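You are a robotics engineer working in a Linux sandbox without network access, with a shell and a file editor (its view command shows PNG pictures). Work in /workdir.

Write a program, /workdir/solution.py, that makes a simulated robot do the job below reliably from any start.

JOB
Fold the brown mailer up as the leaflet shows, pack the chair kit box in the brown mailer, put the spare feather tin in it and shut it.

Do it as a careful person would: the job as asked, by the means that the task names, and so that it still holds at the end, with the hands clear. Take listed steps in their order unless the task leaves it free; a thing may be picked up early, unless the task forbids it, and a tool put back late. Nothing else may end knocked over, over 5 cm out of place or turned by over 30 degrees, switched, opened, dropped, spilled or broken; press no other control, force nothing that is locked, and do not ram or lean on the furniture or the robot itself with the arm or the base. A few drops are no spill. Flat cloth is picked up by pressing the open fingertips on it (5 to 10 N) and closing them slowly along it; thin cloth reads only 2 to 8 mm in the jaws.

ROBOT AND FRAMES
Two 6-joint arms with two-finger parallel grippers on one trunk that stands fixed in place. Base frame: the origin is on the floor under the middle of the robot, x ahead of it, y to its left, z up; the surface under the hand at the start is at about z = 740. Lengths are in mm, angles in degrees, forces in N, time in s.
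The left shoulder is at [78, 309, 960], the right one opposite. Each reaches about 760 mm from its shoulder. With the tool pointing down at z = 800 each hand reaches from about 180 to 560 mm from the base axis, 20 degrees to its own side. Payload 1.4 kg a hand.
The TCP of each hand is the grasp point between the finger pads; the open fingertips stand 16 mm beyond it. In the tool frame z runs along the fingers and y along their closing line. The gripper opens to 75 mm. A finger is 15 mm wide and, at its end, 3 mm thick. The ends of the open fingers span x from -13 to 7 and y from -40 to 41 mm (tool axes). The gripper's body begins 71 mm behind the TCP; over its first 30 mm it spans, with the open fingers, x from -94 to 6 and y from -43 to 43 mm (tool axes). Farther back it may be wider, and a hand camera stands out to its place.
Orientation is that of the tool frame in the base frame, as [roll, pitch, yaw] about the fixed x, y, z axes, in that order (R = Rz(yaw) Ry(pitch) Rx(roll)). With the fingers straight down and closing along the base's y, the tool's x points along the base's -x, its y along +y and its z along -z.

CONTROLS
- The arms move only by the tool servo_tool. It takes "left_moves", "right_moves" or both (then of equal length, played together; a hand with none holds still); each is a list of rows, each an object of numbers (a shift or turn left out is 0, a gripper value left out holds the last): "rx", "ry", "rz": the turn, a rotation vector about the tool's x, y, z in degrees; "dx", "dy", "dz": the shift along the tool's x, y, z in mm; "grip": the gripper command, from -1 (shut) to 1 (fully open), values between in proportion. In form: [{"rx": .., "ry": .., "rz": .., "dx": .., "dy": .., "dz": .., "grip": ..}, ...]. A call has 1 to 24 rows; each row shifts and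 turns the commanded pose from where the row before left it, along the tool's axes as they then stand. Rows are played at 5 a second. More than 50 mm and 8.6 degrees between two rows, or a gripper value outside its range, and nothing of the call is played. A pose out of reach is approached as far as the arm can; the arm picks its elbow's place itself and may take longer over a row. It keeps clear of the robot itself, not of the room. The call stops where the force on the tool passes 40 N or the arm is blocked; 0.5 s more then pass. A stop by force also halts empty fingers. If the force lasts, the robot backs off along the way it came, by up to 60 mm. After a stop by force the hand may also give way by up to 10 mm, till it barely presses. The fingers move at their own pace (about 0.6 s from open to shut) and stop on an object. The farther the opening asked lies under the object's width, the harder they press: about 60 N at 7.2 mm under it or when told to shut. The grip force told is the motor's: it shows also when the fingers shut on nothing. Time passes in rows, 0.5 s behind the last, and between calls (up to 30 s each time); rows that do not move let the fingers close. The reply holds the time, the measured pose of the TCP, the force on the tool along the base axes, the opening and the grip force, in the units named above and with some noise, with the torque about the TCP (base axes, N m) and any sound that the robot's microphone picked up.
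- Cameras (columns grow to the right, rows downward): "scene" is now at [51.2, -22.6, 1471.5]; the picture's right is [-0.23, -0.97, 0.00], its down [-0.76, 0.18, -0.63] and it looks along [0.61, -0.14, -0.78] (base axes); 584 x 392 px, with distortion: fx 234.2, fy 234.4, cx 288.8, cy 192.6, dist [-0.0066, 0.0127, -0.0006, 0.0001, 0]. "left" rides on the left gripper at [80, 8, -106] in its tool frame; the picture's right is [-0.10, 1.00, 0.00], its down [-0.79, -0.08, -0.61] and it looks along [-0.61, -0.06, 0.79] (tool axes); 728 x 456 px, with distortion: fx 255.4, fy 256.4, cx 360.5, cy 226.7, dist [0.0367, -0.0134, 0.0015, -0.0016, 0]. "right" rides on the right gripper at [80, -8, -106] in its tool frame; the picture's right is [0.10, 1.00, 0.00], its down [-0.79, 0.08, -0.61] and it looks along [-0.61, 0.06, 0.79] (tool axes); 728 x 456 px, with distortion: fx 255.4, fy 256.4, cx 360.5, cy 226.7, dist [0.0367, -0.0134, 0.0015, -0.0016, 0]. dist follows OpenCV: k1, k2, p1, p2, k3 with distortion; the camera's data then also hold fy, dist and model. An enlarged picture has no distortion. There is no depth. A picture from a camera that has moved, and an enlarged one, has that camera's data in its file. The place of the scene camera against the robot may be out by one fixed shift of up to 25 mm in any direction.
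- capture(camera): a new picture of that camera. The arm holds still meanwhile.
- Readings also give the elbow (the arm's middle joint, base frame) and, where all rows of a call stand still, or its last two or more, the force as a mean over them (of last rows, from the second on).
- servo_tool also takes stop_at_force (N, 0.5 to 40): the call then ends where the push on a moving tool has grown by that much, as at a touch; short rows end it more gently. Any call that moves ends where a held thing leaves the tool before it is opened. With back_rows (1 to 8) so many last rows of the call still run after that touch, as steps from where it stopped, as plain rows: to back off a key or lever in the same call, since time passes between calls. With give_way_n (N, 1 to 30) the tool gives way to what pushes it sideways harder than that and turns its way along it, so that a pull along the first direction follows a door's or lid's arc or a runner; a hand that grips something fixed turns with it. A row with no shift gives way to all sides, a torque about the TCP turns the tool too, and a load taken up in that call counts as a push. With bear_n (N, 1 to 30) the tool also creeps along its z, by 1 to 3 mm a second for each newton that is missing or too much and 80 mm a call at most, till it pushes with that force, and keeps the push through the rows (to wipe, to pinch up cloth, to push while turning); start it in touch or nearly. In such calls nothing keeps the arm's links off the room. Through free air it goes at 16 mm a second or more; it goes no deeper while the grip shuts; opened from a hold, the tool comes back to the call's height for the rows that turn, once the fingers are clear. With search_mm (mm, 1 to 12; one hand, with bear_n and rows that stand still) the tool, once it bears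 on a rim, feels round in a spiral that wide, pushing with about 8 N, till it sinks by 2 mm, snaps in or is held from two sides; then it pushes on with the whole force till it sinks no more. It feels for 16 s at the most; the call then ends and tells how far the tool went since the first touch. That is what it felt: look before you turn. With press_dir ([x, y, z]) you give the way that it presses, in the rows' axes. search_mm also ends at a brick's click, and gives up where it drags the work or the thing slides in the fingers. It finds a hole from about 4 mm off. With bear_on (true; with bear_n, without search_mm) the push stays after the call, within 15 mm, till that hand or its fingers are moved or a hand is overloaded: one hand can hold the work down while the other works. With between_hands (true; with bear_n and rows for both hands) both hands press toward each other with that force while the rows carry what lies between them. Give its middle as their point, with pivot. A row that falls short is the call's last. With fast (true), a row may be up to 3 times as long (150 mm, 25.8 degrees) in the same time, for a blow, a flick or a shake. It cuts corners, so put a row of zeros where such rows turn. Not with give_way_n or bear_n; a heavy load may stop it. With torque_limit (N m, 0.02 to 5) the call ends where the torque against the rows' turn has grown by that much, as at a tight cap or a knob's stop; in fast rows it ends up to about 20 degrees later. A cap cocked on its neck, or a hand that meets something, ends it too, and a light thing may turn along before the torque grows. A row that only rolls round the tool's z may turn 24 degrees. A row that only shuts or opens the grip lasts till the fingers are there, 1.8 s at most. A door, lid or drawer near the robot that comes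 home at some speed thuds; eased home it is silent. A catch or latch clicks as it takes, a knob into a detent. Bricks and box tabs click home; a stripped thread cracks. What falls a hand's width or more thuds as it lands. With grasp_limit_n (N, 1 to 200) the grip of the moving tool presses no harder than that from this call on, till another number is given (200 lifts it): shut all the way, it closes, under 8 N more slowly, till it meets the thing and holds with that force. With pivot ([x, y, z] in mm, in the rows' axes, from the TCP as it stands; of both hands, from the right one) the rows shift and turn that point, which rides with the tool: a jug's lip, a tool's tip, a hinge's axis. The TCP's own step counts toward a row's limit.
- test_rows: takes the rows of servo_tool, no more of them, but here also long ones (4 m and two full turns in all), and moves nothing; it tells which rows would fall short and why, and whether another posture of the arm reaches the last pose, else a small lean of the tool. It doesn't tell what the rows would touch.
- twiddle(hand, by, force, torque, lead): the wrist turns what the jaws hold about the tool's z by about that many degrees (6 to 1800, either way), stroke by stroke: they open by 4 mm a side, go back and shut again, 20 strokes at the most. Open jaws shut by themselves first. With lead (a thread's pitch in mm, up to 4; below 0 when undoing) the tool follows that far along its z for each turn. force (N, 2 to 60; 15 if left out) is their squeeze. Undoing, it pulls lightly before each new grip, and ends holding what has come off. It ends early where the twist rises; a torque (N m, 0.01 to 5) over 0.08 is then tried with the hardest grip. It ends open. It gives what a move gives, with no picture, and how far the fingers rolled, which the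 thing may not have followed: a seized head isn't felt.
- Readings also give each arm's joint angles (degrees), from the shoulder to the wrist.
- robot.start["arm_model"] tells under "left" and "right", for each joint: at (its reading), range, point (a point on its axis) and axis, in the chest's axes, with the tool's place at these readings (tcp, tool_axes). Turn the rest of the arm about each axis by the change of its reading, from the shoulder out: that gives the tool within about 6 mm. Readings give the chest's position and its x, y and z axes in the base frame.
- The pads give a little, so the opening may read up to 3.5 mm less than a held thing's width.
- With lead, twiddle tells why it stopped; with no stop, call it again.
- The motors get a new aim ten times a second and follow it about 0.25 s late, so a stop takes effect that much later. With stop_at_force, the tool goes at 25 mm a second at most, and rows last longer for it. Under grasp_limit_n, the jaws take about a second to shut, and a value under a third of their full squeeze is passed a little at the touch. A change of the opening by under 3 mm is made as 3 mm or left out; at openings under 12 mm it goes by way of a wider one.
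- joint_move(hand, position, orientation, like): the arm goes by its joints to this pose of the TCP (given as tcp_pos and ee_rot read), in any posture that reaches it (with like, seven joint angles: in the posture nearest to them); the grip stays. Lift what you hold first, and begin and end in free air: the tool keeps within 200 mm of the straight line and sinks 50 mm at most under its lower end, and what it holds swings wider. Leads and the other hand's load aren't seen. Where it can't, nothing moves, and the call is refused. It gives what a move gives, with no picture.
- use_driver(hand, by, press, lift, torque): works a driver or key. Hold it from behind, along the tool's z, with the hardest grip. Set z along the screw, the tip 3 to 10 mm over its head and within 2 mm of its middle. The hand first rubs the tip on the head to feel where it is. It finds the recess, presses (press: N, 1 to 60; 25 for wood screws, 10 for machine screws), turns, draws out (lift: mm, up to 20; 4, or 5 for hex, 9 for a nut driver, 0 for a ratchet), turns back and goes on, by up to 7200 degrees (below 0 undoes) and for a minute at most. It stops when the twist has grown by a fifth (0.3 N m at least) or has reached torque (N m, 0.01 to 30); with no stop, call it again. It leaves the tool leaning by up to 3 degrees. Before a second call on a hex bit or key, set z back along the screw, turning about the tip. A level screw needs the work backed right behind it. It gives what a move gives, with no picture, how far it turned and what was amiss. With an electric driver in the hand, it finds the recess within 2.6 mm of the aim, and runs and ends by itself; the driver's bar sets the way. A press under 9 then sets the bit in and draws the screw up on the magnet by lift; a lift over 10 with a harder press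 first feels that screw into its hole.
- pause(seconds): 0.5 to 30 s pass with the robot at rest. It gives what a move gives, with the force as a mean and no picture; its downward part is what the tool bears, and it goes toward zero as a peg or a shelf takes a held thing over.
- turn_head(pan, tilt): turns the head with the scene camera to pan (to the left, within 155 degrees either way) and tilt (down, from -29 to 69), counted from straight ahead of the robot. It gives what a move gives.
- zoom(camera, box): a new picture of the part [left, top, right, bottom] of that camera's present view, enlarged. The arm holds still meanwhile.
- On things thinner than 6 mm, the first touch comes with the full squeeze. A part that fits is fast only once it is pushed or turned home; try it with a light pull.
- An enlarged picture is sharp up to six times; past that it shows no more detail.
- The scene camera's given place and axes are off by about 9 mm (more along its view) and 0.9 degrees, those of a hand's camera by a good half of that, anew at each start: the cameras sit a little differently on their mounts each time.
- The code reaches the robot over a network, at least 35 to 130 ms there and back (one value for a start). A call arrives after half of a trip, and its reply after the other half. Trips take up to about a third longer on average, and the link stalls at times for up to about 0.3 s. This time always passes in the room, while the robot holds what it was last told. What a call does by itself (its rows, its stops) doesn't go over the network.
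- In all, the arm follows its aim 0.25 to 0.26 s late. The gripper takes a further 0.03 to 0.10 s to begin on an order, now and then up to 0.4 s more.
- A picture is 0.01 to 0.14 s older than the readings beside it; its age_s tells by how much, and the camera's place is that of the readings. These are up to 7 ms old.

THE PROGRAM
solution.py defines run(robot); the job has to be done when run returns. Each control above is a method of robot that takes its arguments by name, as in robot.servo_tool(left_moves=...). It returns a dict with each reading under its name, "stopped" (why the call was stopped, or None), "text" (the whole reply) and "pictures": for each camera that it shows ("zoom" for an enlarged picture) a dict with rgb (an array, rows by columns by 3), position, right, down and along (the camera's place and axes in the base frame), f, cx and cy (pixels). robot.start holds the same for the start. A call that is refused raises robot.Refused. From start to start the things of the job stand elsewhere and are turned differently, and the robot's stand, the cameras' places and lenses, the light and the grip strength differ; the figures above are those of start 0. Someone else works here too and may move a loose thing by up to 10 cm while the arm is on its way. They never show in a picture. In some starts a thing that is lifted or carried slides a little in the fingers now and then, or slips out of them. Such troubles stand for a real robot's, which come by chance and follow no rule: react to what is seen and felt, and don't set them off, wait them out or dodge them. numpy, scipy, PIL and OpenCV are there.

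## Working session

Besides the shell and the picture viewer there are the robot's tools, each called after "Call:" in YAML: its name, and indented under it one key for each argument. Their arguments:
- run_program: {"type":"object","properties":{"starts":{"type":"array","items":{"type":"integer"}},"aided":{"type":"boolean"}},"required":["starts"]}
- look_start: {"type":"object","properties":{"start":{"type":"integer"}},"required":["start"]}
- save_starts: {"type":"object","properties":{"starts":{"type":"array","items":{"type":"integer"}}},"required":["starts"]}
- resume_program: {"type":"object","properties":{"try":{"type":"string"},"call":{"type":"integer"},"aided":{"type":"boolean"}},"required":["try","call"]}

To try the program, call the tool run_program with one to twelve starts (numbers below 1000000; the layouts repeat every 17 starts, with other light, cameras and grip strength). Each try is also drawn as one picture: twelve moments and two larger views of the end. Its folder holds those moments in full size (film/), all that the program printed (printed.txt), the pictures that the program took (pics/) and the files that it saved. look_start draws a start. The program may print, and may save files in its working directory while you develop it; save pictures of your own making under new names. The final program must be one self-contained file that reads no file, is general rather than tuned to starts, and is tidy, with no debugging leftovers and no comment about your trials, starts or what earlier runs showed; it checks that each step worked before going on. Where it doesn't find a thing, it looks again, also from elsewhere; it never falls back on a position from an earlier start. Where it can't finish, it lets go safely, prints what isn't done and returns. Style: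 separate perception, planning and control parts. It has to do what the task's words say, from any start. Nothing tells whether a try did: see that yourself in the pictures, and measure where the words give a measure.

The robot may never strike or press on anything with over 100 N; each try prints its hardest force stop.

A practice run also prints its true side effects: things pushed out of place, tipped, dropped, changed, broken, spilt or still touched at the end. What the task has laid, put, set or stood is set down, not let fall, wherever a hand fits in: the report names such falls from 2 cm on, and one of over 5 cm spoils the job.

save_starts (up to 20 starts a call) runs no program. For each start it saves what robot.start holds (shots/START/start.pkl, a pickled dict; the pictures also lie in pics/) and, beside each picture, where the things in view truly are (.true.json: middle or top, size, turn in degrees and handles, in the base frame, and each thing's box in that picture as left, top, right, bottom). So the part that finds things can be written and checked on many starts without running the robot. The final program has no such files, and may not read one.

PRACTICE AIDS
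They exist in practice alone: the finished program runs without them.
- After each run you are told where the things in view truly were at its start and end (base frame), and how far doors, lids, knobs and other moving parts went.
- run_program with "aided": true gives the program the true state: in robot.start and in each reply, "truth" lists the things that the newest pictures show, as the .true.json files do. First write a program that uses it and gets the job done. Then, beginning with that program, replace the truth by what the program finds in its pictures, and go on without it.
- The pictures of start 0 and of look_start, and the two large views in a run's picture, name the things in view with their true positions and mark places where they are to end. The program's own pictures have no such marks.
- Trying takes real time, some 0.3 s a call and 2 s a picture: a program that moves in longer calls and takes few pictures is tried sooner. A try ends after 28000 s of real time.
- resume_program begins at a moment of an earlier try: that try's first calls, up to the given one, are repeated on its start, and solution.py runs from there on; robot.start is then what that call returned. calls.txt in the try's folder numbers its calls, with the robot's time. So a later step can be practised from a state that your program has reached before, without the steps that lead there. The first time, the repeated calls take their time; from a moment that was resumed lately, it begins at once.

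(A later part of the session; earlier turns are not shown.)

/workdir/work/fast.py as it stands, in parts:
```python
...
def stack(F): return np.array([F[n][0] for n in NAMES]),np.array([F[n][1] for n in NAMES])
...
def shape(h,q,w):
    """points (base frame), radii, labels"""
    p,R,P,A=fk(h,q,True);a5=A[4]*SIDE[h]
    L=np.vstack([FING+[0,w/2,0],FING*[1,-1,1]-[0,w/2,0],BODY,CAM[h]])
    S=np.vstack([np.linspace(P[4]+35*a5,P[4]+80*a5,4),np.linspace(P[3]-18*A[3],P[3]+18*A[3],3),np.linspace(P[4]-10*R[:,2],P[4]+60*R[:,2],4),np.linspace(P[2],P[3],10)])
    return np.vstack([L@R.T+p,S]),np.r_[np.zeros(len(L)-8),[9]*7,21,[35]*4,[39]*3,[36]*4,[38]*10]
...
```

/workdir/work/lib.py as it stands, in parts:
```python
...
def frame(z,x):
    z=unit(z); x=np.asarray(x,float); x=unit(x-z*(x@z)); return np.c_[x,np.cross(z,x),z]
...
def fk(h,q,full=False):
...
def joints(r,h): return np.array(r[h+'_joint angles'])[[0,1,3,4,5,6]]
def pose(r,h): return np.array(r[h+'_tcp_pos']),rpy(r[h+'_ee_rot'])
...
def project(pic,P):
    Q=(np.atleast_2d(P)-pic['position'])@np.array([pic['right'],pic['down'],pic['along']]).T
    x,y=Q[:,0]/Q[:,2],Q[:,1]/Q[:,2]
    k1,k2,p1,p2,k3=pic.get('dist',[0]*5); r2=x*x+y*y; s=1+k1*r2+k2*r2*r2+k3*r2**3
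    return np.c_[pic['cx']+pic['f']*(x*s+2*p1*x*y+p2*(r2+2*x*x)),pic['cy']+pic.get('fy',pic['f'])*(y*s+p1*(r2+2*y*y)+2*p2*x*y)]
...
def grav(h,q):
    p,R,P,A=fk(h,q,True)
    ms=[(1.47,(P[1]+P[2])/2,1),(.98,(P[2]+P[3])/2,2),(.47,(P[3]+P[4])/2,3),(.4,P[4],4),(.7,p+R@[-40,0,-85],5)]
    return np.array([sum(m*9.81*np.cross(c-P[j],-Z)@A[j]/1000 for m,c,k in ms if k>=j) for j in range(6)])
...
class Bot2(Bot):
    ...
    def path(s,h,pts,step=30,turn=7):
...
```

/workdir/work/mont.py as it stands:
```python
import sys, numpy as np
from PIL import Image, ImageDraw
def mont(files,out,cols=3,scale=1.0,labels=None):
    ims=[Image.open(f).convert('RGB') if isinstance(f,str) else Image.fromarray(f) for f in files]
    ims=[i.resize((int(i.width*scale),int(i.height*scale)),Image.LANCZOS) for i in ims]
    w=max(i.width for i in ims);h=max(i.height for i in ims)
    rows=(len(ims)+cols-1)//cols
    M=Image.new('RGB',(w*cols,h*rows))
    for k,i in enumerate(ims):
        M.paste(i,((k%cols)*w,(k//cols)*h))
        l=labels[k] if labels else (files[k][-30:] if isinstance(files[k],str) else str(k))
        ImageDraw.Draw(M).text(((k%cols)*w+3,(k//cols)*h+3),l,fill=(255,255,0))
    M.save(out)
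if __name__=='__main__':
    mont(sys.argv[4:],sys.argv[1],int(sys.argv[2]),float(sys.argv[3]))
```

```bash
cd /workdir; ls runs/092_start17/pics; python3 work/mont.py work/m1.png 3 0.9 runs/092_start{17,19,20,23}/pics/00[1-9]_*.png;  python3 - <<'E'
import json,pickle,numpy as np
for i in range(17):
    d=json.load(open(f'shots/{i}/pics/000_scene.true.json'));s=pickle.load(open(f'shots/{i}/start.pkl','rb'));p=s['pictures']['scene'];l=s['pictures']['left']
    d=d if isinstance(d,list) else [v for v in d.values() if isinstance(v,list)][0]
    o={t['name']:t for t in d}
    print(i,o['brown mailer']['size'],o['brown mailer']['foot_top_z'],[o[n]['size'] for n in o if 'kit' in n or 'tin' in n],p['f'],p['rgb'].shape[:2],l['f'],l['rgb'].shape[:2],np.round(s['left_tcp_pos']),np.round(s['right_tcp_pos']))
import glob
for f in sorted(glob.glob('runs/092*/log.pkl')):
    L=pickle.load(open(f,'rb'));print(f[9:16],[t for t in L[-1]['truth'] if 'leaf' in t['name']])
E
```

```text
000_left.json
000_left.png
000_right.json
000_right.png
000_scene.json
000_scene.png
004_scene.json
004_scene.png
005_zoom.json
005_zoom.png
006_zoom.json
006_zoom.png
0 [206.0, 103.0, 3.0] [740.0, 743.0] [[105.0, 46.0, 22.0], [45.0, 45.0, 19.0]] 234.2 (392, 584) 255.4 (456, 728) [358. 485. 951.] [ 324. -224.  995.]
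1 [206.0, 103.0, 3.0] [740.0, 743.0] [[105.0, 46.0, 22.0], [45.0, 45.0, 19.0]] 234.9 (392, 584) 255.4 (456, 728) [276. 442. 988.] [ 306. -133. 1005.]
2 [206.0, 103.0, 3.0] [740.0, 743.0] [[105.0, 46.0, 22.0], [45.0, 45.0, 19.0]] 254.4 (392, 584) 255.4 (456, 728) [312. 116. 952.] [ 344. -193.  952.]
3 [206.0, 103.0, 3.0] [740.0, 743.0] [[105.0, 46.0, 22.0], [45.0, 45.0, 19.0]] 250.4 (392, 584) 255.4 (456, 728) [ 266.  454. 1014.] [ 306. -135.  977.]
4 [206.0, 103.0, 3.0] [740.0, 743.0] [[105.0, 46.0, 22.0], [45.0, 45.0, 19.0]] 232.1 (392, 584) 255.4 (456, 728) [317. 103. 950.] [ 295. -157.  992.]
5 [206.0, 103.0, 3.0] [740.0, 743.0] [[105.0, 46.0, 22.0], [45.0, 45.0, 19.0]] 283.0 (392, 584) 255.4 (456, 728) [338. 205. 951.] [ 319. -100.  952.]
6 [206.0, 103.0, 3.0] [740.0, 743.0] [[105.0, 46.0, 22.0], [45.0, 45.0, 19.0]] 286.4 (392, 584) 255.4 (456, 728) [271.  37. 952.] [ 311. -283.  951.]
7 [206.0, 103.0, 3.0] [740.0, 743.0] [[105.0, 46.0, 22.0], [45.0, 45.0, 19.0]] 238.6 (392, 584) 255.4 (456, 728) [ 242.  484. 1016.] [ 263.  -68. 1000.]
8 [206.0, 103.0, 3.0] [740.0, 743.0] [[105.0, 46.0, 22.0], [45.0, 45.0, 19.0]] 223.7 (392, 584) 255.4 (456, 728) [317. 104. 952.] [ 348. -186.  951.]
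9 [206.0, 103.0, 3.0] [740.0, 743.0] [[105.0, 46.0, 22.0], [45.0, 45.0, 19.0]] 246.3 (392, 584) 255.4 (456, 728) [269.  39. 974.] [ 318. -233. 1007.]
10 [206.0, 103.0, 3.0] [740.0, 743.0] [[105.0, 46.0, 22.0], [45.0, 45.0, 19.0]] 249.2 (392, 584) 255.4 (456, 728) [300. 394. 951.] [ 311. -243. 1009.]
11 [206.0, 103.0, 3.0] [740.0, 743.0] [[105.0, 46.0, 22.0], [45.0, 45.0, 19.0]] 309.0 (392, 584) 255.4 (456, 728) [314. 358. 950.] [ 265. -365.  999.]
12 [206.0, 103.0, 3.0] [740.0, 743.0] [[105.0, 46.0, 22.0], [45.0, 45.0, 19.0]] 236.5 (392, 584) 255.4 (456, 728) [273.  14. 952.] [ 318. -315. 1017.]
13 [206.0, 103.0, 3.0] [740.0, 743.0] [[105.0, 46.0, 22.0], [45.0, 45.0, 19.0]] 239.6 (392, 584) 255.4 (456, 728) [335. 208. 952.] [ 312. -116.  952.]
14 [206.0, 103.0, 3.0] [740.0, 743.0] [[105.0, 46.0, 22.0], [45.0, 45.0, 19.0]] 228.3 (392, 584) 255.4 (456, 728) [ 314.  237. 1004.] [ 296. -407.  948.]
15 [206.0, 103.0, 3.0] [740.0, 743.0] [[105.0, 46.0, 22.0], [45.0, 45.0, 19.0]] 304.8 (392, 584) 255.4 (456, 728) [271.  35. 952.] [ 358. -283.  951.]
16 [206.0, 103.0, 3.0] [740.0, 743.0] [[105.0, 46.0, 22.0], [45.0, 45.0, 19.0]] 273.2 (392, 584) 255.4 (456, 728) [312. 362. 949.] [ 328. -311.  953.]
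start17 []
start18 []
start19 []
start20 []
start21 []
start23 []
start24 []
start25 []
start26 []
```

View /workdir/work/m1.png

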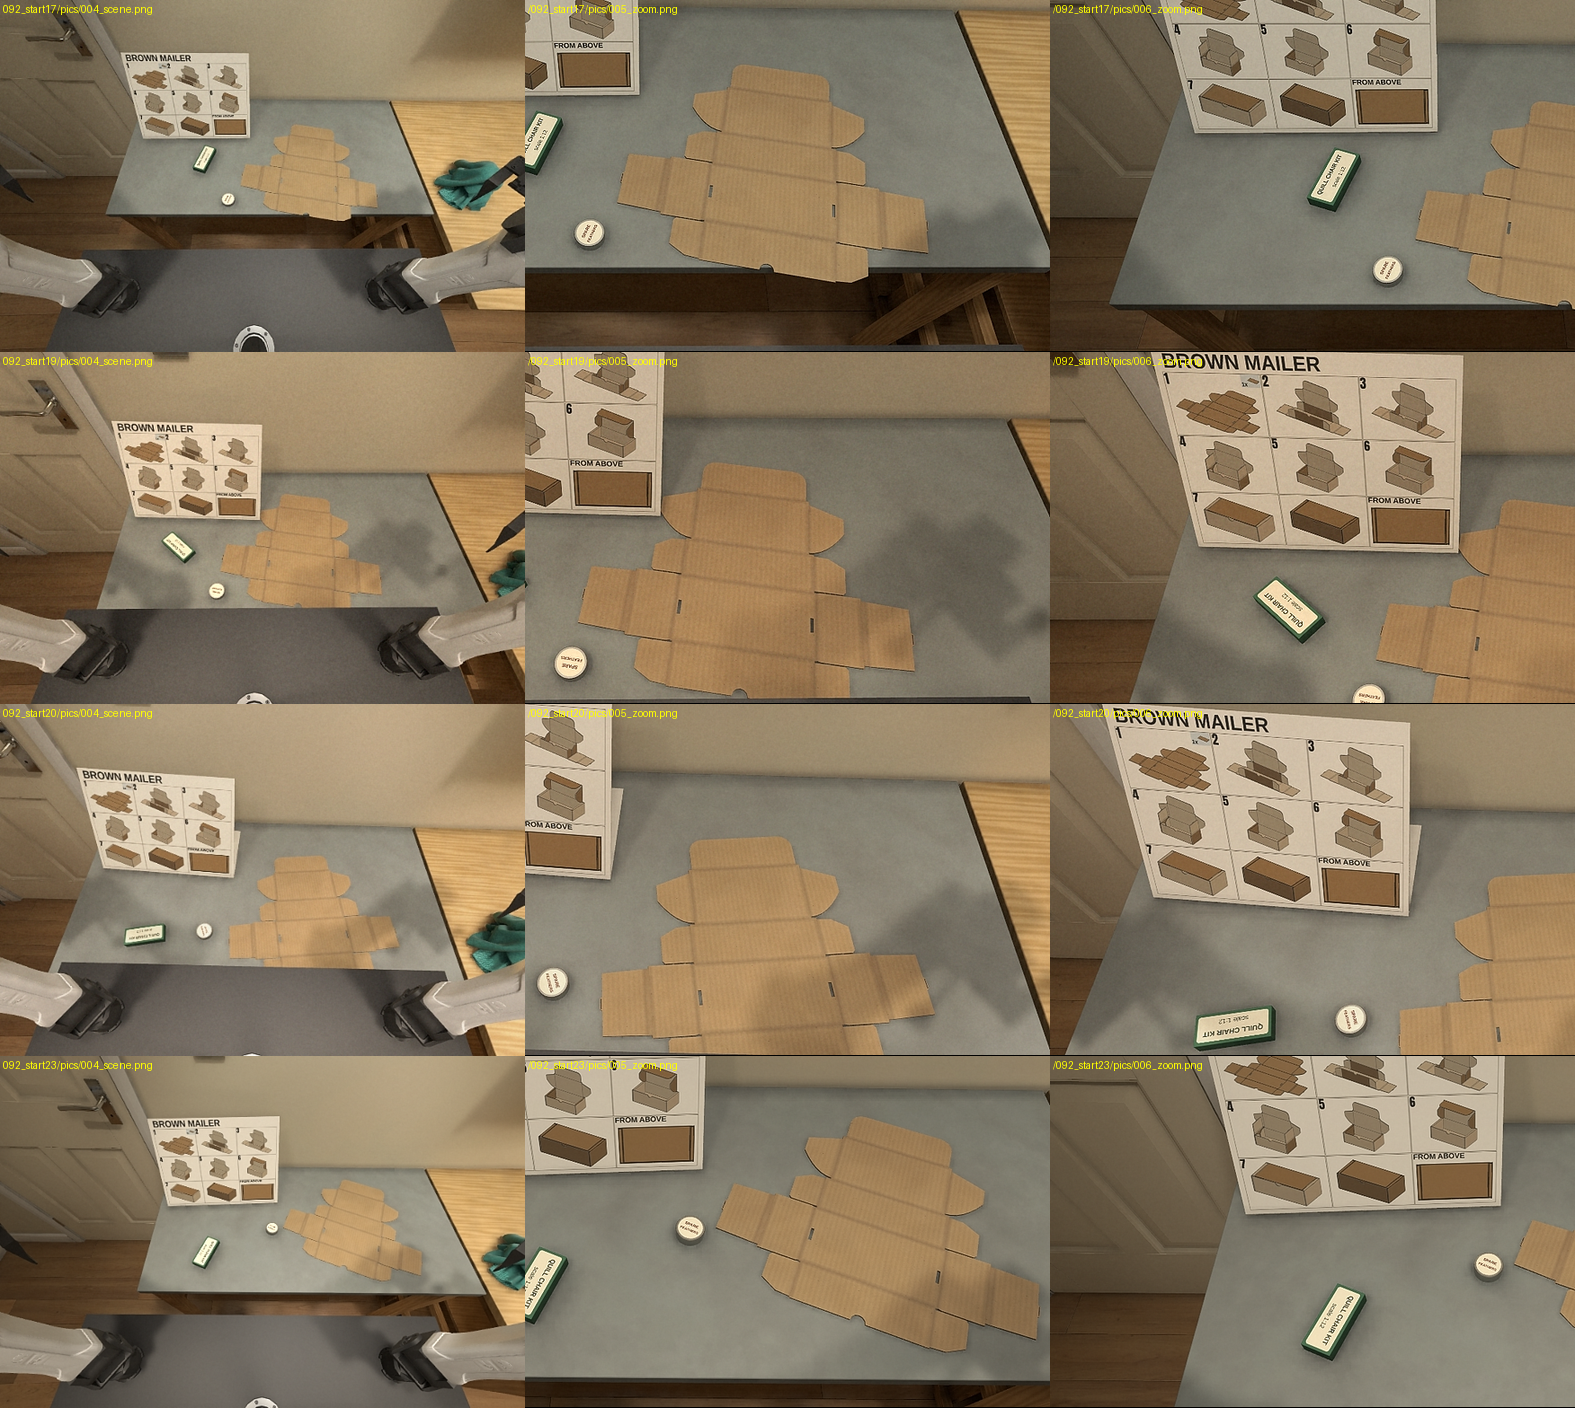

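```bash
mkdir -p /workdir/src; cd /workdir/src
cat > a_model.py <<'E'
"""Folds a die-cut mailer, packs the kit box and the tin in it and shuts it.

The file has five parts: models, perception, planning, control and the job itself.
Lengths are in mm, angles in degrees and forces in N. A pose is a pair (point, rotation matrix).
The mailer's frame lies under the middle of its base: u (x) runs towards the lid, v (y) to the left.
"""
import re
from collections import namedtuple

import cv2
import numpy as np
from scipy import ndimage
from scipy.optimize import least_squares
from scipy.spatial import ConvexHull, cKDTree
from scipy.spatial.transform import Rotation

# ======================================================================================
# Models: geometry, the arms and the mailer
# ======================================================================================

X, Y, Z = np.eye(3)
TABLE_Z = 740.0
SIDE = {'left': 1, 'right': -1}
OTHER = {'left': 'right', 'right': 'left'}


class Trouble(Exception):
    """A step could not be done as planned."""


def vec(*a):
    return np.array(a, float)


def sind(a):
    return np.sin(np.radians(a))


def cosd(a):
    return np.cos(np.radians(a))


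def norm(v):
    return np.linalg.norm(v, axis=-1)


def wrap(a, period=360):
    return (a + period / 2) % period - period / 2


def rot(axis, deg):
    """Rotation about a unit axis; deg may be an array."""
    K = np.array([[0, -axis[2], axis[1]], [axis[2], 0, -axis[0]], [-axis[1], axis[0], 0]], float)
    a = np.radians(deg)[..., None, None]
    return np.eye(3) + np.sin(a) * K + (1 - np.cos(a)) * (K @ K)


def from_rvec(v):
    return Rotation.from_rotvec(np.radians(v)).as_matrix()


def rvec(R):
    return np.degrees(Rotation.from_matrix(R).as_rotvec())


def turn(R, v):
    return (R @ np.asarray(v)[..., None])[..., 0]


def tr(R):
    return np.swapaxes(R, -1, -2)


def chain(a, b):
    return a[0] + turn(a[1], b[0]), a[1] @ b[1]


def inverse(a):
    return -turn(tr(a[1]), a[0]), tr(a[1])


def apply(pose, points):
    return points @ tr(pose[1]) + pose[0][..., None, :]


def on_table(spot):
    """The pose of a spot (x, y, yaw) on the table, or of an array of them."""
    spot = np.asarray(spot, float)
    return spot * [1, 1, 0] + TABLE_Z * Z, rot(Z, spot[..., 2])


def between(a, b, t):
    return a[0] + (b[0] - a[0]) * t, a[1] @ from_rvec(rvec(a[1].T @ b[1]) * t)


def steps_needed(a, b, step, degrees):
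    return max(1, int(np.ceil(max(norm(b[0] - a[0]) / step, norm(rvec(a[1].T @ b[1])) / degrees))))


def box_gap(points, half):
    """Signed distance from a box about the origin."""
    d = np.abs(points) - half
    return norm(np.maximum(d, 0)) + np.minimum(d.max(-1), 0)


def tool(azimuth, tilt, roll=0):
    """Fingers pointing down and leaning by tilt towards the azimuth; at roll 0 the camera trails."""
    return rot(Z, azimuth) @ rot(Y, 180 - tilt) @ rot(Z, roll)


# ---------------------------------------------------------------- arms

TIP = vec(0.5, 0, 16)
JOINT_RANGE = np.array([[-148, 173], [-88, 118], [26, 141], [-88, 88], [2, 178], [-118, 118]], float)
JOINT_STIFFNESS = vec(85, 70, 75, 18, 19, 20)
FLANGE = vec(44, 0, 166.3)
TOOL_AXES = np.array([[0, 0, 1], [0, 1, 0], [-1, 0, 0]], float)
UPPER_ARM, FOREARM = 264, np.hypot(245, 60)
Posture = namedtuple('Posture', 'p R joints axes')


def shoulder(hand):
    return vec(60, 300 * SIDE[hand], 960)


def forward(hand, q):
    """The tool's pose and the joints' places and axes; q may be an array of joint vectors."""
    s = SIDE[hand]
    R1 = rot(Z, -s * q[..., 0])
    R2, R3 = R1 @ rot(Y, q[..., 1]), R1 @ rot(Y, q[..., 1] + q[..., 2] - 90)
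    R4 = R3 @ rot(Y, q[..., 3])
    R5 = R4 @ rot(Z, s * (q[..., 4] - 90))
    R = R5 @ rot(X, -s * q[..., 5]) @ TOOL_AXES
    p2 = shoulder(hand) + R1 @ [20, 0, 0]
    p3 = p2 + R2 @ [0, 0, UPPER_ARM]
    p4 = p3 + R3 @ [245, 0, 60]
    p5 = p4 + R4 @ [74, 0, 0]
    pitch = R1[..., 1]
    return Posture(p5 + R @ FLANGE, R, np.stack([p2 - R1 @ [20, 0, 0], p2, p3, p4, p5, p5], -2),
                   np.stack([-s * R1[..., 2], pitch, pitch, pitch, s * R4[..., 2], -s * R5[..., 0]], -2))


def solve(hand, pose):
    """Joint angles for a pose; beyond reach the arm is stretched, which JOINT_RANGE rules out."""
    s, (p, R) = SIDE[hand], pose
    w = p - R @ FLANGE - shoulder(hand)
    pan = np.degrees(np.arctan2(w[..., 1], w[..., 0]))
    z = turn(rot(Z, -pan), R[..., 2])
    yaw = np.degrees(np.arcsin(np.clip(z[..., 1], -1, 1)))
    dip = np.degrees(np.arctan2(-z[..., 2], z[..., 0]))
    out, up = np.hypot(w[..., 0], w[..., 1]) - 20 - 74 * cosd(dip), w[..., 2] + 74 * sind(dip)
    d = np.hypot(out, up)
    inner = np.degrees(np.arccos(np.clip((UPPER_ARM ** 2 + FOREARM ** 2 - d * d) / (2 * UPPER_ARM * FOREARM), -1, 1)))
    lift = np.degrees(np.arccos(np.clip((UPPER_ARM ** 2 + d * d - FOREARM ** 2) / (2 * UPPER_ARM * d), -1, 1)))
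    q2 = np.degrees(np.arctan2(out, up)) - lift
    q3 = 180 - inner + np.degrees(np.arctan2(60, 245))
    roll = tr(rot(Z, pan) @ rot(Y, dip) @ rot(Z, yaw)) @ R @ TOOL_AXES.T
    q6 = -s * np.degrees(np.arctan2(roll[..., 2, 1], roll[..., 1, 1]))
    return np.stack([-s * pan, q2, q3, wrap(dip - q2 - q3 + 90), 90 + s * yaw, q6], -1)


def joint_margin(q):
    return np.minimum(q - JOINT_RANGE[:, 0], JOINT_RANGE[:, 1] - q).min(-1)


def levers(posture, point):
    """How a point of the tool moves with each joint, in metres per radian."""
    return np.cross(posture.axes, point[..., None, :] - posture.joints) / 1000


def gravity_torque(posture):
    J, torque = posture.joints, 0
    links = [(1.47, (J[..., 1, :] + J[..., 2, :]) / 2), (0.98, (J[..., 2, :] + J[..., 3, :]) / 2),
             (0.47, (J[..., 3, :] + J[..., 4, :]) / 2), (0.4, J[..., 4, :]), (0.7, posture.p + posture.R @ [-40, 0, -85])]
    for last, (mass, centre) in enumerate(links, 1):
        torque = torque - 9.81 * mass * levers(posture, centre)[..., 2] * (np.arange(6) <= last)
    return torque


def pressing(hand, q, contact, force):
    """The joint aim at which the soft arm, held at q, pushes with that force at the tool's point."""
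    posture = forward(hand, q)
    return q + np.degrees(turn(levers(posture, posture.p + posture.R @ contact), force) / JOINT_STIFFNESS)


class Calibration:
    """Where a hand and its camera truly are at given joint readings."""
    # Joint offsets, sag per N m, play, the camera's mount (shift, turn) and the arm's base (shift, turn).
    USUAL = np.array([[0] * 6, [0, .06, .06, .4, .3, .05], [0] * 6, [0] * 6, [0] * 6], float)
    SPREAD = np.array([[1, 1, 1, 2.5, 2.5, 2.5], [.01, .05, .05, .3, .3, .3], [.01, .15, .15, .3, .3, .3],
                       [4, 4, 4, .5, .5, .5], [25, 25, 25, 1.2, 1.2, 1.2]], float)
    MIDDLE = vec(350, -100, TABLE_Z)

    def __init__(self, hand, values=USUAL):
        self.hand, self.values = hand, values
        R = from_rvec(values[4, 3:])
        self.base = self.MIDDLE - R @ self.MIDDLE + values[4, :3], R

    def posture(self, q):
        g = gravity_torque(forward(self.hand, q))
        raw = forward(self.hand, q + self.values[0] + self.values[1] * g + self.values[2] * np.tanh(g / .05))
        return Posture(*chain(self.base, raw[:2]), apply(self.base, raw.joints), raw.axes @ self.base[1].T)

    def joints_for(self, pose):
        """The joint readings at which the tool truly is at this pose."""
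        goal = solve(self.hand, chain(inverse(self.base), pose))
        q = goal - self.values[0]
        for _ in range(2):
            g = gravity_torque(forward(self.hand, q))
            q = goal - self.values[0] - self.values[1] * g - self.values[2] * np.tanh(g / .05)
        return q

    def camera(self, q, mount):
        """The hand camera's pose, given its nominal pose in the tool frame."""
        return chain(self.posture(q)[:2], (mount[0] + self.values[3, :3], from_rvec(self.values[3, 3:]) @ mount[1]))


def skin(corners, step):
    """Points spread over the convex hull of the corners."""
    corners, points = np.array(corners, float), []
    for a, b, c in corners[ConvexHull(corners).simplices]:
        n = int(max(norm(b - a), norm(c - a), norm(c - b)) / step) + 1
        i, j = np.mgrid[:n + 1, :n + 1]
        points.append(a + np.outer(i[i + j <= n] / n, b - a) + np.outer(j[i + j <= n] / n, c - a))
    points = np.vstack([corners] + points)
    return np.vstack([corners, points[np.unique(np.round(points / step), axis=0, return_index=True)[1]]])


# Cross sections of a finger: z, the x of its back, its thickness.
FINGER_SECTIONS = [(16, -5, 2.5), (-11, -26, 7), (-32, -46, 15), (-43, -66, 19), (-49, -93, 22), (-65, -93, 25)]
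FINGER_CORNERS = np.array([[(x, y, z) for x in (back, 6) for y in (0, thick)] for z, back, thick in FINGER_SECTIONS], float)
BODY_CORNERS = np.array([(x, y, z) for x in (-94, 6) for y in (-43, 43) for z in (-65, -101)], float)
SKINS = {True: (np.vstack([skin(FINGER_CORNERS[i:i + 2].reshape(-1, 3), step) for i, step in enumerate((6, 8, 12, 14, 14))]),
                skin(BODY_CORNERS, 14)),
         False: (FINGER_CORNERS[[0, 1, 2, 4]].reshape(-1, 3), skin(BODY_CORNERS, 45))}
LINK_RADII = np.r_[[9] * 5, 21, [35] * 3, [39] * 3, [36] * 3, [38] * 8]


def link_balls(hand, posture):
    """Centres of the balls that stand for the camera, the wrist and the forearm."""
    def line(a, b, n):
        return np.moveaxis(np.linspace(a, b, n), 0, -2)
    elbow, wrist, hub = (posture.joints[..., i, :] for i in (2, 3, 4))
    pitch, motor, z = posture.axes[..., 3, :], posture.axes[..., 4, :] * SIDE[hand], posture.R[..., 2]
    camera = apply(posture, np.linspace([0, 0, -121], [86, 8 * SIDE[hand], -121], 6))
    return np.concatenate([camera, line(hub + 35 * motor, hub + 80 * motor, 3), line(wrist - 18 * pitch, wrist + 18 * pitch, 3),
                           line(hub - 10 * z, hub + 60 * z, 3), line(wrist, elbow, 8)], -2)


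def arm_shape(hand, posture, width, fine=False):
    """Points and radii that cover the hand and the forearm."""
    finger, body = SKINS[fine]
    finger = finger + Y * width / 2
    points = apply(posture, np.vstack([finger, finger * [1, -1, 1], body]))
    return np.concatenate([points, link_balls(hand, posture)], -2), np.r_[np.zeros(points.shape[-2]), LINK_RADII]


def trunk_gap(hand, q, width):
    """How far a joint aim stays from the zone that the robot keeps free around its own body."""
    points, radii = arm_shape(hand, forward(hand, q), width)
    points, radii = points[..., :-8, :], np.maximum(radii[:-8] - 6, 0)
    plate = box_gap(points - [0, 0, 824], [162, 431, 32])
    column = np.hypot(np.hypot(points[..., 0] - 35, np.abs(points[..., 1]) - 300),
                      np.maximum(np.abs(points[..., 2] - 921) - 71, 0)) - 80
    return (np.minimum(plate, column) - radii).min(-1) - 4


# ---------------------------------------------------------------- the mailer

CARD = 3.0
WALL = 65.0
Panel = namedtuple('Panel', 'outline parent hinge axis')


def mirrored(half):
    return half + [(u, -v) for u, v in half[::-1]]


def cut_panels():
    """The panels of the flat blank. Those of the two sides are named (part, +1) and (part, -1)."""
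    def strip(u, v0, v1):
        return [(-u, v0), (u, v0), (u, v1), (-u, v1)]
    panels = {
        'base': Panel(strip(51.5, -103.3, 103.3), None, None, None),
        'front': Panel(mirrored([(-116.4, 100), (-51.5, 100)]), 'base', vec(-51.5, 0, 1.5), Y),
        'back': Panel(mirrored([(51.5, 100), (116.5, 100)]), 'base', vec(51.5, 0, 1.5), -Y),
        'lid': Panel(mirrored([(116.5, 92.3), (216.3, 92.3)]), 'back', vec(116.5, 0, 1.5), -Y),
        'tuck': Panel(mirrored([(216.3, 87.2), (251.8, 87.2), (260.8, 85.4), (268.5, 80.4), (273.5, 72.8), (275.3, 63.9)]),
                      'lid', vec(216.3, 0, 1.5), -Y)}
    ear = [(54.9, 100), (114.5, 100), (113, 121.7), (98.3, 146.8), (59.1, 146.8), (54.9, 141)]
    inner = [(-48.5, 175.2), (48.5, 175.2), (45.7, 237.2), (10, 237.2), (8.2, 240.5), (-8.2, 240.5), (-10, 237.2), (-45.7, 237.2)]
    wing = [(120.4, 92.3), (120.4, 100), (124.7, 110.6), (130.4, 119.5), (137.6, 128.1), (147.8, 137.4), (161.7, 147.7),
            (190.1, 147.7), (209.4, 92.3)]
    for s in (1, -1):
        for name, outline, parent, hinge in (
                ('front ear', [(-u, v) for u, v in ear], 'front', 100), ('back ear', ear, 'back', 100),
                ('outer', strip(52.8, 103.3, 168.4), 'base', 103.3), ('top', strip(48.5, 168.4, 175.2), ('outer', s), 168.4),
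                ('inner', inner, ('top', s), 175.2), ('wing', wing, 'lid', 92.3)):
            panels[name, s] = Panel([(u, s * v) for u, v in outline], parent, vec(0, s * hinge, 1.5), s * X)
    return panels


def outline_distances(outline):
    """Distance from a panel's outline on a 1 mm grid over the blank, zero inside."""
    outside = np.ones((600, 520), np.uint8)
    cv2.fillPoly(outside, [np.round((np.array(outline) + [180, 300]) * 16).astype(np.int32)], 0, shift=4)
    return ndimage.distance_transform_edt(outside).astype(np.float32)


PANELS = cut_panels()
PANEL_DISTANCE = np.array([outline_distances(panel.outline) for panel in PANELS.values()])
HALF_OUTLINE = [(-105.7, 0), (-107.1, 5.4), (-111, 9.4), (-116.4, 10.9), (-116.4, 100), (-114.5, 100), (-113, 121.7),
                (-98.3, 146.8), (-59.1, 146.8), (-52.8, 146.8), (-52.8, 168.4), (-48.5, 168.4), (-45.7, 237.2), (-10, 237.2),
                (-8.2, 240.5), (8.2, 240.5), (10, 237.2), (45.7, 237.2), (48.5, 168.4), (52.8, 168.4), (52.8, 146.8),
                (59.1, 146.8), (98.3, 146.8), (113, 121.7), (114.5, 100)] \
    + PANELS['wing', 1].outline[1:] + [(216.3, 92.3)] + PANELS['tuck'].outline[:6]
BLANK_OUTLINE = np.array(mirrored(HALF_OUTLINE)[:-1])
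KIT_SIZE, TIN_SIZE = vec(105, 46, 22), vec(45, 45, 19)


def locked_side(s):
    """The hinge angles of a finished side wall."""
    return {('front ear', s): 90, ('back ear', s): 90, ('outer', s): 90, ('top', s): 82, ('inner', s): 97}


def panel_poses(angles):
    """Where each panel is in the mailer's frame, given the hinge angles (0 if not given)."""
    poses = {'base': (np.zeros(3), np.eye(3))}
    for name, panel in PANELS.items():
        if panel.parent:
            R = rot(panel.axis, angles.get(name, 0))
            poses[name] = chain(poses[panel.parent], (panel.hinge - R @ panel.hinge, R))
    return poses


def on_panel(angles, name, u, v, depth=1.5):
    """A point of the blank when folded (depth 0 is the outer face), and the way its inner face looks."""
    p, R = panel_poses(angles)[name]
    return p + R @ [u, v, depth], R[:, 2]


def stacked(poses):
    return np.array([p for p, R in poses.values()]), np.array([R for p, R in poses.values()])


def beside_outline(local):
    """For points given in each panel's own frame: how far they lie outside its outline."""
    rows = np.clip(local[..., 1] + 300.5, 0, 599).astype(int)
    columns = np.clip(local[..., 0] + 180.5, 0, 519).astype(int)
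    return PANEL_DISTANCE[np.arange(len(PANELS))[:, None], rows, columns]


def card_gap(stack, points):
    """Distance of points in the mailer's frame from the nearest card."""
    local = (points - stack[0][:, None]) @ stack[1]
    return np.hypot(beside_outline(local), local[..., 2] - CARD / 2).min(0) - CARD / 2


def edge_samples(outline, step, shortest=0):
    """Points along an outline, and the outward normals there."""
    outline = np.array(outline, float)
    ahead = np.roll(outline, -1, 0)
    sense = np.sign(np.sum(outline[:, 0] * ahead[:, 1] - outline[:, 1] * ahead[:, 0]))
    points, normals = [], []
    for a, b in zip(outline, ahead):
        length = norm(b - a)
        if length > shortest:
            n = max(1, int(length / step))
            points += [[*(a + (b - a) * (k + 0.5) / n), 0] for k in range(n)]
            normals += [vec(b[1] - a[1], a[0] - b[0], 0) * sense / length] * n
    return np.array(points), np.array(normals)

E
cd ../work; python3 - <<'E'
import sys,time;sys.path.insert(0,'../src')
import lib,a_model as m,numpy as np
rng=np.random.default_rng(0)
for h in ('left','right'):
    q=np.array([10,30,80,20,70,30.])+rng.normal(size=(5,6))*10
    P=m.forward(h,q)
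    for i in range(2):
        p,R,J,A=lib.fk(h,q[i],True);print(abs(p-P.p[i]).max(),abs(R-P.R[i]).max(),abs(J-P.joints[i]).max(),abs(A-P.axes[i]).max(),abs(m.solve(h,P[:2])-q).max(),abs(lib.grav(h,q[i])-m.gravity_torque(P)[i]).max())
print(abs(lib.tool(30,20,40)-m.tool(30,20,40)).max(),[len(a) for k in m.SKINS.values() for a in k])
t=time.time()
for i in range(100): m.forward(h,q[0])
print(time.time()-t);t=time.time()
for i in range(100): m.panel_poses({})
print(time.time()-t)
E
```

```text
1.1368683772161603e-13 2.220446049250313e-16 1.1368683772161603e-13 1.1102230246251565e-16 7.460698725481052e-14 3.552713678800501e-15
1.1368683772161603e-13 2.220446049250313e-16 1.1368683772161603e-13 1.1102230246251565e-16 7.460698725481052e-14 3.552713678800501e-15
0.0 2.220446049250313e-16 2.842170943040401e-14 1.1102230246251565e-16 2.842170943040401e-14 1.7763568394002505e-15
2.2737367544323206e-13 2.220446049250313e-16 2.2737367544323206e-13 1.6653345369377348e-16 2.842170943040401e-14 1.7763568394002505e-15
1.6653345369377348e-16 [291, 146, 16, 26]
0.008861780166625977
0.02318406105041504
```

```bash
cd /workdir/src; cat > b_see.py <<'E'

# ======================================================================================
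# Perception
# ======================================================================================

def camera_pose(picture):
    return np.array(picture['position'], float), Rotation.from_matrix(
        np.array([picture['right'], picture['down'], picture['along']], float).T).as_matrix()


class View:
    """A picture together with the pose of its camera in the world."""

    def __init__(self, picture, pose):
        self.picture, self.pose = picture, pose
        self.rgb = np.asarray(picture['rgb'], np.float32)[..., :3] + 4

    def project(self, points, pose=None):
        """Pixels of world points; those that the lens cannot show land far outside the picture."""
        p, R = pose or self.pose
        lens, local = self.picture, (points - p) @ R
        depth = np.maximum(local[..., 2], 1e-3)
        x, y = local[..., 0] / depth, local[..., 1] / depth
        k1, k2, p1, p2, k3 = lens.get('dist', [0] * 5)
        r2 = np.minimum(x * x + y * y, 3.3)
        scale = 1 + k1 * r2 + k2 * r2 ** 2 + k3 * r2 ** 3
        column = lens['cx'] + lens['f'] * (x * scale + 2 * p1 * x * y + p2 * (r2 + 2 * x * x))
        row = lens['cy'] + lens.get('fy', lens['f']) * (y * scale + 2 * p2 * x * y + p1 * (r2 + 2 * y * y))
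        return np.clip(np.stack([column, row], -1), -5000, 5000)

    def shows(self, pixels, border=0):
        return ((pixels >= border) & (pixels <= np.array(self.rgb.shape[1::-1]) - 1 - border)).all(-1)

    def read(self, layer, points):
        return sample(layer, self.project(points))

    def balance(self, table_points):
        """Takes the table's colour for neutral grey and derives the layers that the searches use."""
        colours = self.read(self.rgb, table_points).reshape(-1, 3)
        colours = colours[np.isfinite(colours[:, 0]) & (colours.mean(1) > 45)]
        if len(colours) < 20:
            raise Trouble('the picture shows too little of the table')
        warmth = np.log(colours[:, 0] / colours[:, 2])
        colours = colours[warmth < np.percentile(warmth, 15) + 0.12]
        rgb = self.rgb / np.median(colours[colours.mean(1) >= np.percentile(colours.mean(1), 40)], 0)
        soft = np.log(cv2.GaussianBlur(rgb, (0, 0), 0.7))
        self.light, self.redness = rgb.mean(2), rgb[..., 0] - rgb[..., 2]
        self.brown, self.green = (soft[..., 0] - soft[..., 2]) / 0.6, soft[..., 1] - soft[..., 0]
        return self


def sample(layer, pixels):
    """Bilinear lookup that gives NaN outside the picture."""
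    flat = np.asarray(pixels, np.float32).reshape(-1, 2)
    padded = np.vstack([flat, np.zeros((-len(flat) % 256, 2), np.float32)]).reshape(-1, 256, 2)
    values = cv2.remap(layer, padded, None, cv2.INTER_LINEAR, borderValue=(np.nan,) * 4)
    return values.reshape((-1,) + layer.shape[2:])[:len(flat)].reshape(pixels.shape[:-1] + layer.shape[2:])


def grid(xs, ys, z):
    return np.stack(np.broadcast_arrays(np.asarray(xs, float)[:, None], np.asarray(ys, float)[None], z), -1)


TABLE_MIDDLE = grid(np.arange(290, 620, 12), np.arange(-500, 400, 12), TABLE_Z)


def best_match(plan, xs, ys, pattern, yaws):
    """The spot (x, y, yaw) at which a pattern of (u, v) fits a plan view best, and its share of a full fit."""
    cell, best = xs[1] - xs[0], (None, -np.inf)
    weights, reach = pattern
    n = int(reach / cell)
    offsets = grid(np.arange(-n, n + 1) * cell, np.arange(-n, n + 1) * cell, 0)
    plan = np.pad(np.nan_to_num(plan).astype(np.float32), n)
    for yaw in yaws:
        template = weights(offsets @ rot(Z, yaw)).astype(np.float32)
        fit = cv2.matchTemplate(plan, template, cv2.TM_CCORR) / np.abs(template).sum()
        i, j = np.unravel_index(fit.argmax(), fit.shape)
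        if fit[i, j] > best[1]:
            best = vec(xs[i], ys[j], yaw), fit[i, j]
    return best


# ---------------------------------------------------------------- the flat blank

def blank_pattern():
    outside = outline_distances(BLANK_OUTLINE)
    inside = ndimage.distance_transform_edt(outside == 0)
    bands = ((inside > 0) & (inside < 26)) * 1.0 - ((outside > 0) & (outside < 22))
    return (lambda p: ndimage.map_coordinates(bands, [p[..., 1] + 300, p[..., 0] + 180], order=1)), 310


BLANK_PATTERN = blank_pattern()
BLANK_EDGE = edge_samples(BLANK_OUTLINE, 5, 9)


def spot_blank(view, near=None):
    """A rough spot of the flat blank: anywhere on the table, or near where it is expected."""
    xs, ys, yaws = np.arange(60, 860, 4.), np.arange(-760, 560, 4.), np.arange(-180, 180, 3)
    if near is not None:
        xs, ys = near[0] + np.arange(-400, 400, 4.), near[1] + np.arange(-400, 400, 4.)
        yaws = near[2] + np.arange(-12, 13, 2)
    points = grid(xs, ys, TABLE_Z + CARD)
    plan = (np.clip(view.read(view.brown, points), 0, 1) * 2 - 1) * (view.read(view.light, points) > 0.35)
    return best_match(plan, xs, ys, BLANK_PATTERN, yaws)


def card_edges(view, pixels, across, reach):
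    """Searches across an expected outline for the step from card to table, to a fraction of a pixel."""
    offsets, k = np.arange(-reach - 4, reach + 4.01, 0.5), 6
    lines = pixels[:, None] + across[:, None] * offsets[:, None]
    red, light = sample(view.redness, lines), sample(view.light, lines)
    share = red / (light + 0.05)
    plausible = (share[:, :-2 * k] > 0.25) & (np.abs(share[:, 2 * k:]) < 0.18) & (light[:, 2 * k:] > 0.5 * light[:, :-2 * k])
    step = np.nan_to_num(plausible * (red[:, k - 2:-k - 2] - red[:, k + 2:2 - k]) / (light[:, :-2 * k] + 0.05))
    line, at = np.arange(len(pixels)), np.argmax(step * (1 - 0.5 * np.abs(offsets[k:-k]) / (reach + 1)), 1)
    profile = red[line[:, None], at[:, None] + np.arange(2 * k + 1)]
    covered = np.clip((profile - profile[:, -1:]) / (profile[:, :1] - profile[:, -1:] + 1e-6), 0, 1).sum(1)
    found = offsets[at] + 0.5 * (covered - 0.5)
    return (step[line, at] > 0.08) & np.isfinite(found), np.nan_to_num(found)


def nudged(pose, change):
    return pose[0] + change[:3], from_rvec(change[3:]) @ pose[1]


def camera_from_blank(view, spot):
    """The camera's pose given the blank's spot, and the weights of its six values (mm and degrees)."""
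    points, normals = apply(on_table(spot), BLANK_EDGE[0] + CARD * Z), BLANK_EDGE[1] @ rot(Z, spot[2]).T
    pose = view.pose
    for reach in (18, 10, 6, 4, 3):
        pixels = view.project(points, pose)
        along = view.project(points + np.cross(Z, normals), pose) - pixels
        across = np.c_[-along[:, 1], along[:, 0]] / (norm(along)[:, None] + 1e-9)
        good, found = card_edges(view, pixels, across, reach)
        if good.sum() < 50:
            raise Trouble('too little of the blank is in view')
        seen = pixels + across * found[:, None]

        def misfit(change):
            return np.r_[((view.project(points[good], nudged(pose, change)) - seen[good]) * across[good]).sum(1),
                         change * 0.005 * reach]
        fit = least_squares(misfit, np.zeros(6), loss='cauchy', f_scale=max(0.5, reach / 6))
        pose = nudged(pose, fit.x)
    if np.median(np.abs(fit.fun)) > 0.5:
        raise Trouble('the outline does not fit the picture')
    covariance = np.linalg.inv(fit.jac.T @ fit.jac) * 0.8 ** 2 + np.diag([0.35] * 3 + [0.1] * 3) ** 2
    return pose, np.linalg.cholesky(np.linalg.inv(covariance)).T
E
cd ../work; cat > load.py <<'E'
import sys,pickle,glob,time,warnings,json
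warnings.simplefilter('ignore')
for f in sorted(glob.glob('/workdir/src/[a-e]_*.py')): exec(compile(open(f).read(),f,'exec'))
np.set_printoptions(precision=1,suppress=True,linewidth=190)
def saveims(ims,cols=3,name='/workdir/work/m1.png'):
    h=max(i.shape[0] for i in ims);w=max(i.shape[1] for i in ims)
    ims=[np.pad(np.clip(np.nan_to_num(i),0,255).astype(np.uint8),((0,h-i.shape[0]),(0,w-i.shape[1]),(0,0))) for i in ims];ims+=[ims[0]*0]*(-len(ims)%cols)
    cv2.imwrite(name,np.vstack([np.hstack(ims[i:i+cols]) for i in range(0,len(ims),cols)])[...,::-1])
E
cat > t.py <<'E'
exec(open('load.py').read())
ims=[]
LF={18:(669,198,-4),19:(580,190,-2),20:(566,278,-3)}
for f in sorted(glob.glob('../runs/092*/log.pkl')):
    n=int(f.split('start')[1][:2]);L=pickle.load(open(f,'rb'));t0=time.time()
    v=View(L[0]['pic'],camera_pose(L[0]['pic'])).balance(TABLE_MIDDLE);spot,sc=spot_blank(v);t1=time.time()-t0
    z=View(L[1]['pic'],camera_pose(L[1]['pic'])).balance(TABLE_MIDDLE);pose,W=camera_from_blank(z,spot)
    t=[t for t in L[0]['truth'] if t['name']=='brown mailer'][0];tru=vec(*t['centre'][:2],t['yaw']+90)
    fix=chain(chain(on_table(tru),inverse(on_table(spot))),chain(pose,inverse(z.pose)))
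    print(n,spot,tru,'%.2f %.1fs'%(sc,t1),pose[0]-z.pose[0],rvec(pose[1]@z.pose[1].T),np.sqrt(np.diag(np.linalg.inv(W.T@W))))
    if n in LF:
        v=View(L[2]['pic'],chain(fix,camera_pose(L[2]['pic'])));x,y,yaw=LF[n]
        for lean in (18,):
            g=grid(np.arange(170,-170,-.7),np.arange(240,-240,-.7),0)
            P=vec(x,y,873)+(g[...,:1]*vec(sind(lean),0,cosd(lean))+g[...,1:2]*Y)@rot(Z,yaw).T
            ims.append(v.read(v.rgb,P))
saveims(ims,2)
E
python3 t.py
```

```text
17 [ 404. -168.   -9.] [ 408. -193.  -10.] 0.45 0.7s [-16.6  16.   13.1] [-1.3 -0.3  0.8] [1.2 2.5 1.4 0.2 0.1 0.1]
18 [ 460. -180.  -66.] [ 457. -191.  -66.] 0.55 0.7s [-1.6 11.2  9.3] [-0.3  0.2 -0.4] [1.7 1.4 1.7 0.1 0.2 0.1]
19 [ 304. -120.   -9.] [ 306. -139.   -9.] 0.53 0.7s [-17.2  14.2   4.4] [-0.7 -1.2 -0.7] [1.3 2.5 1.1 0.2 0.1 0.1]
20 [ 260. -144.    3.] [ 274. -166.    5.] 0.41 0.7s [-18.8  26.7  24.2] [-1.1 -0.5 -0.9] [1.5 2.9 1.6 0.2 0.2 0.1]
21 [ 332. -184.  -21.] [ 349. -184.  -22.] 0.56 0.6s [-15.9  -7.2   4.9] [ 0.6 -0.9  0.5] [1.3 2.2 1.  0.2 0.1 0.1]
23 [ 408. -320.  -24.] [ 439. -318.  -22.] 0.56 0.6s [  7.3  20.9 -10.6] [-0.7 -0.4 -1.6] [1.2 1.7 1.2 0.1 0.1 0.1]
24 [388. -80.   0.] [408. -96.   1.] 0.57 0.6s [-13.5  11.5   8.9] [-0.7 -0.6 -0.3] [1.1 2.4 1.2 0.2 0.1 0.1]
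25 [ 428. -200.   33.] [ 416. -217.   32.] 0.51 0.6s [-8.9 -2.9 25.8] [0.4 0.3 0.5] [1.5 1.5 1.7 0.1 0.2 0.1]
26 [ 440. -160.   -9.] [ 445. -173.   -7.] 0.55 0.6s [ 8.  19.3 -5.5] [-0.5 -0.  -1.4] [1.  2.2 1.2 0.2 0.1 0.1]
```

View /workdir/work/m1.png

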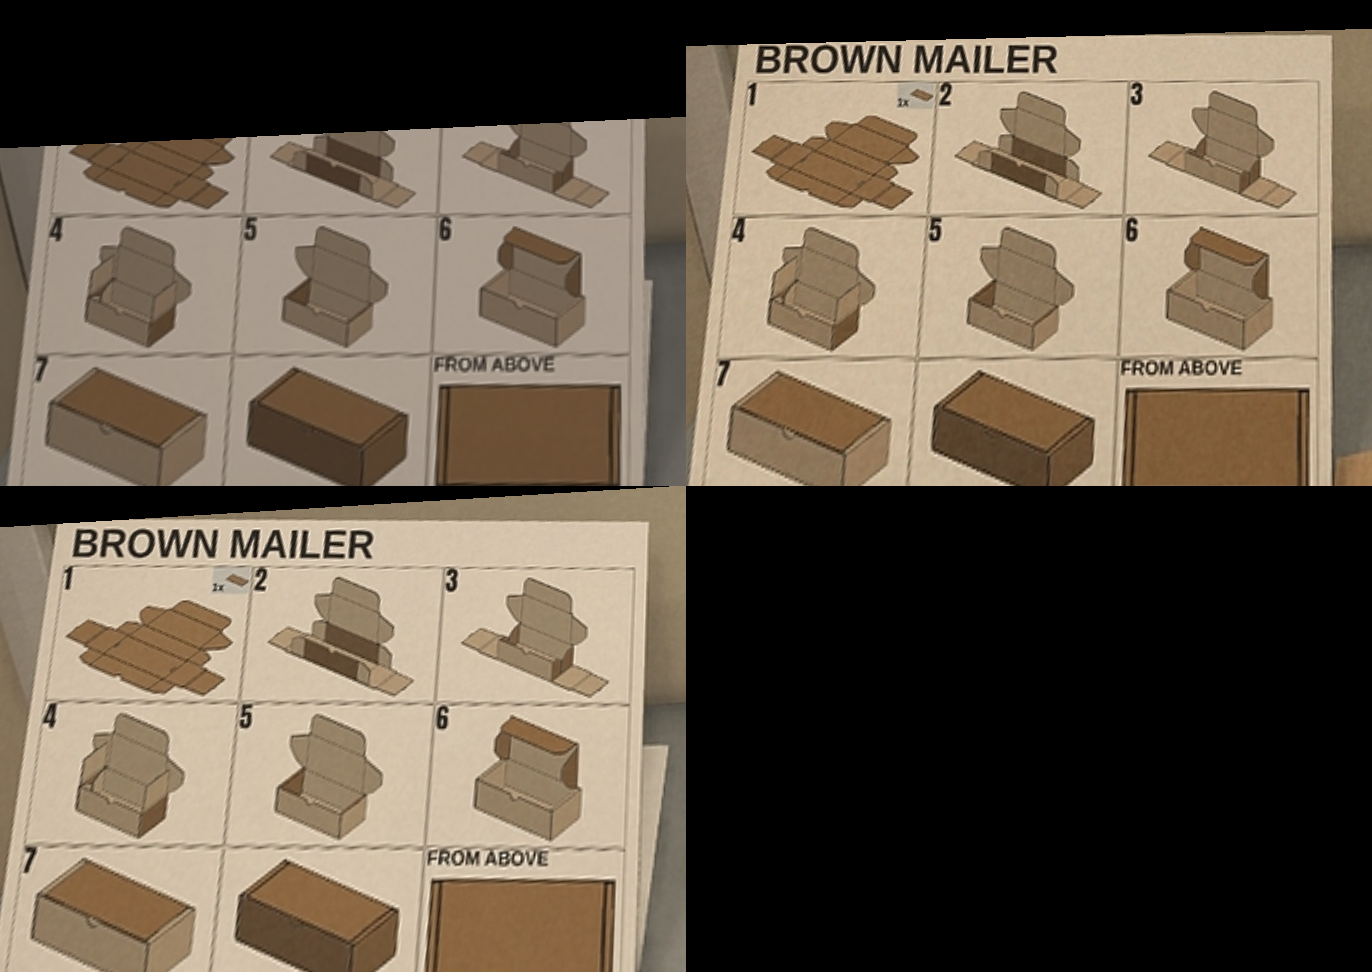

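```bash
cd /workdir/work; sed -i 's/for lean in (18,)/for lean in ((28,) if n!=19 else (25,28))/' t.py; python3 t.py >/dev/null
```

```text
(no output)
```

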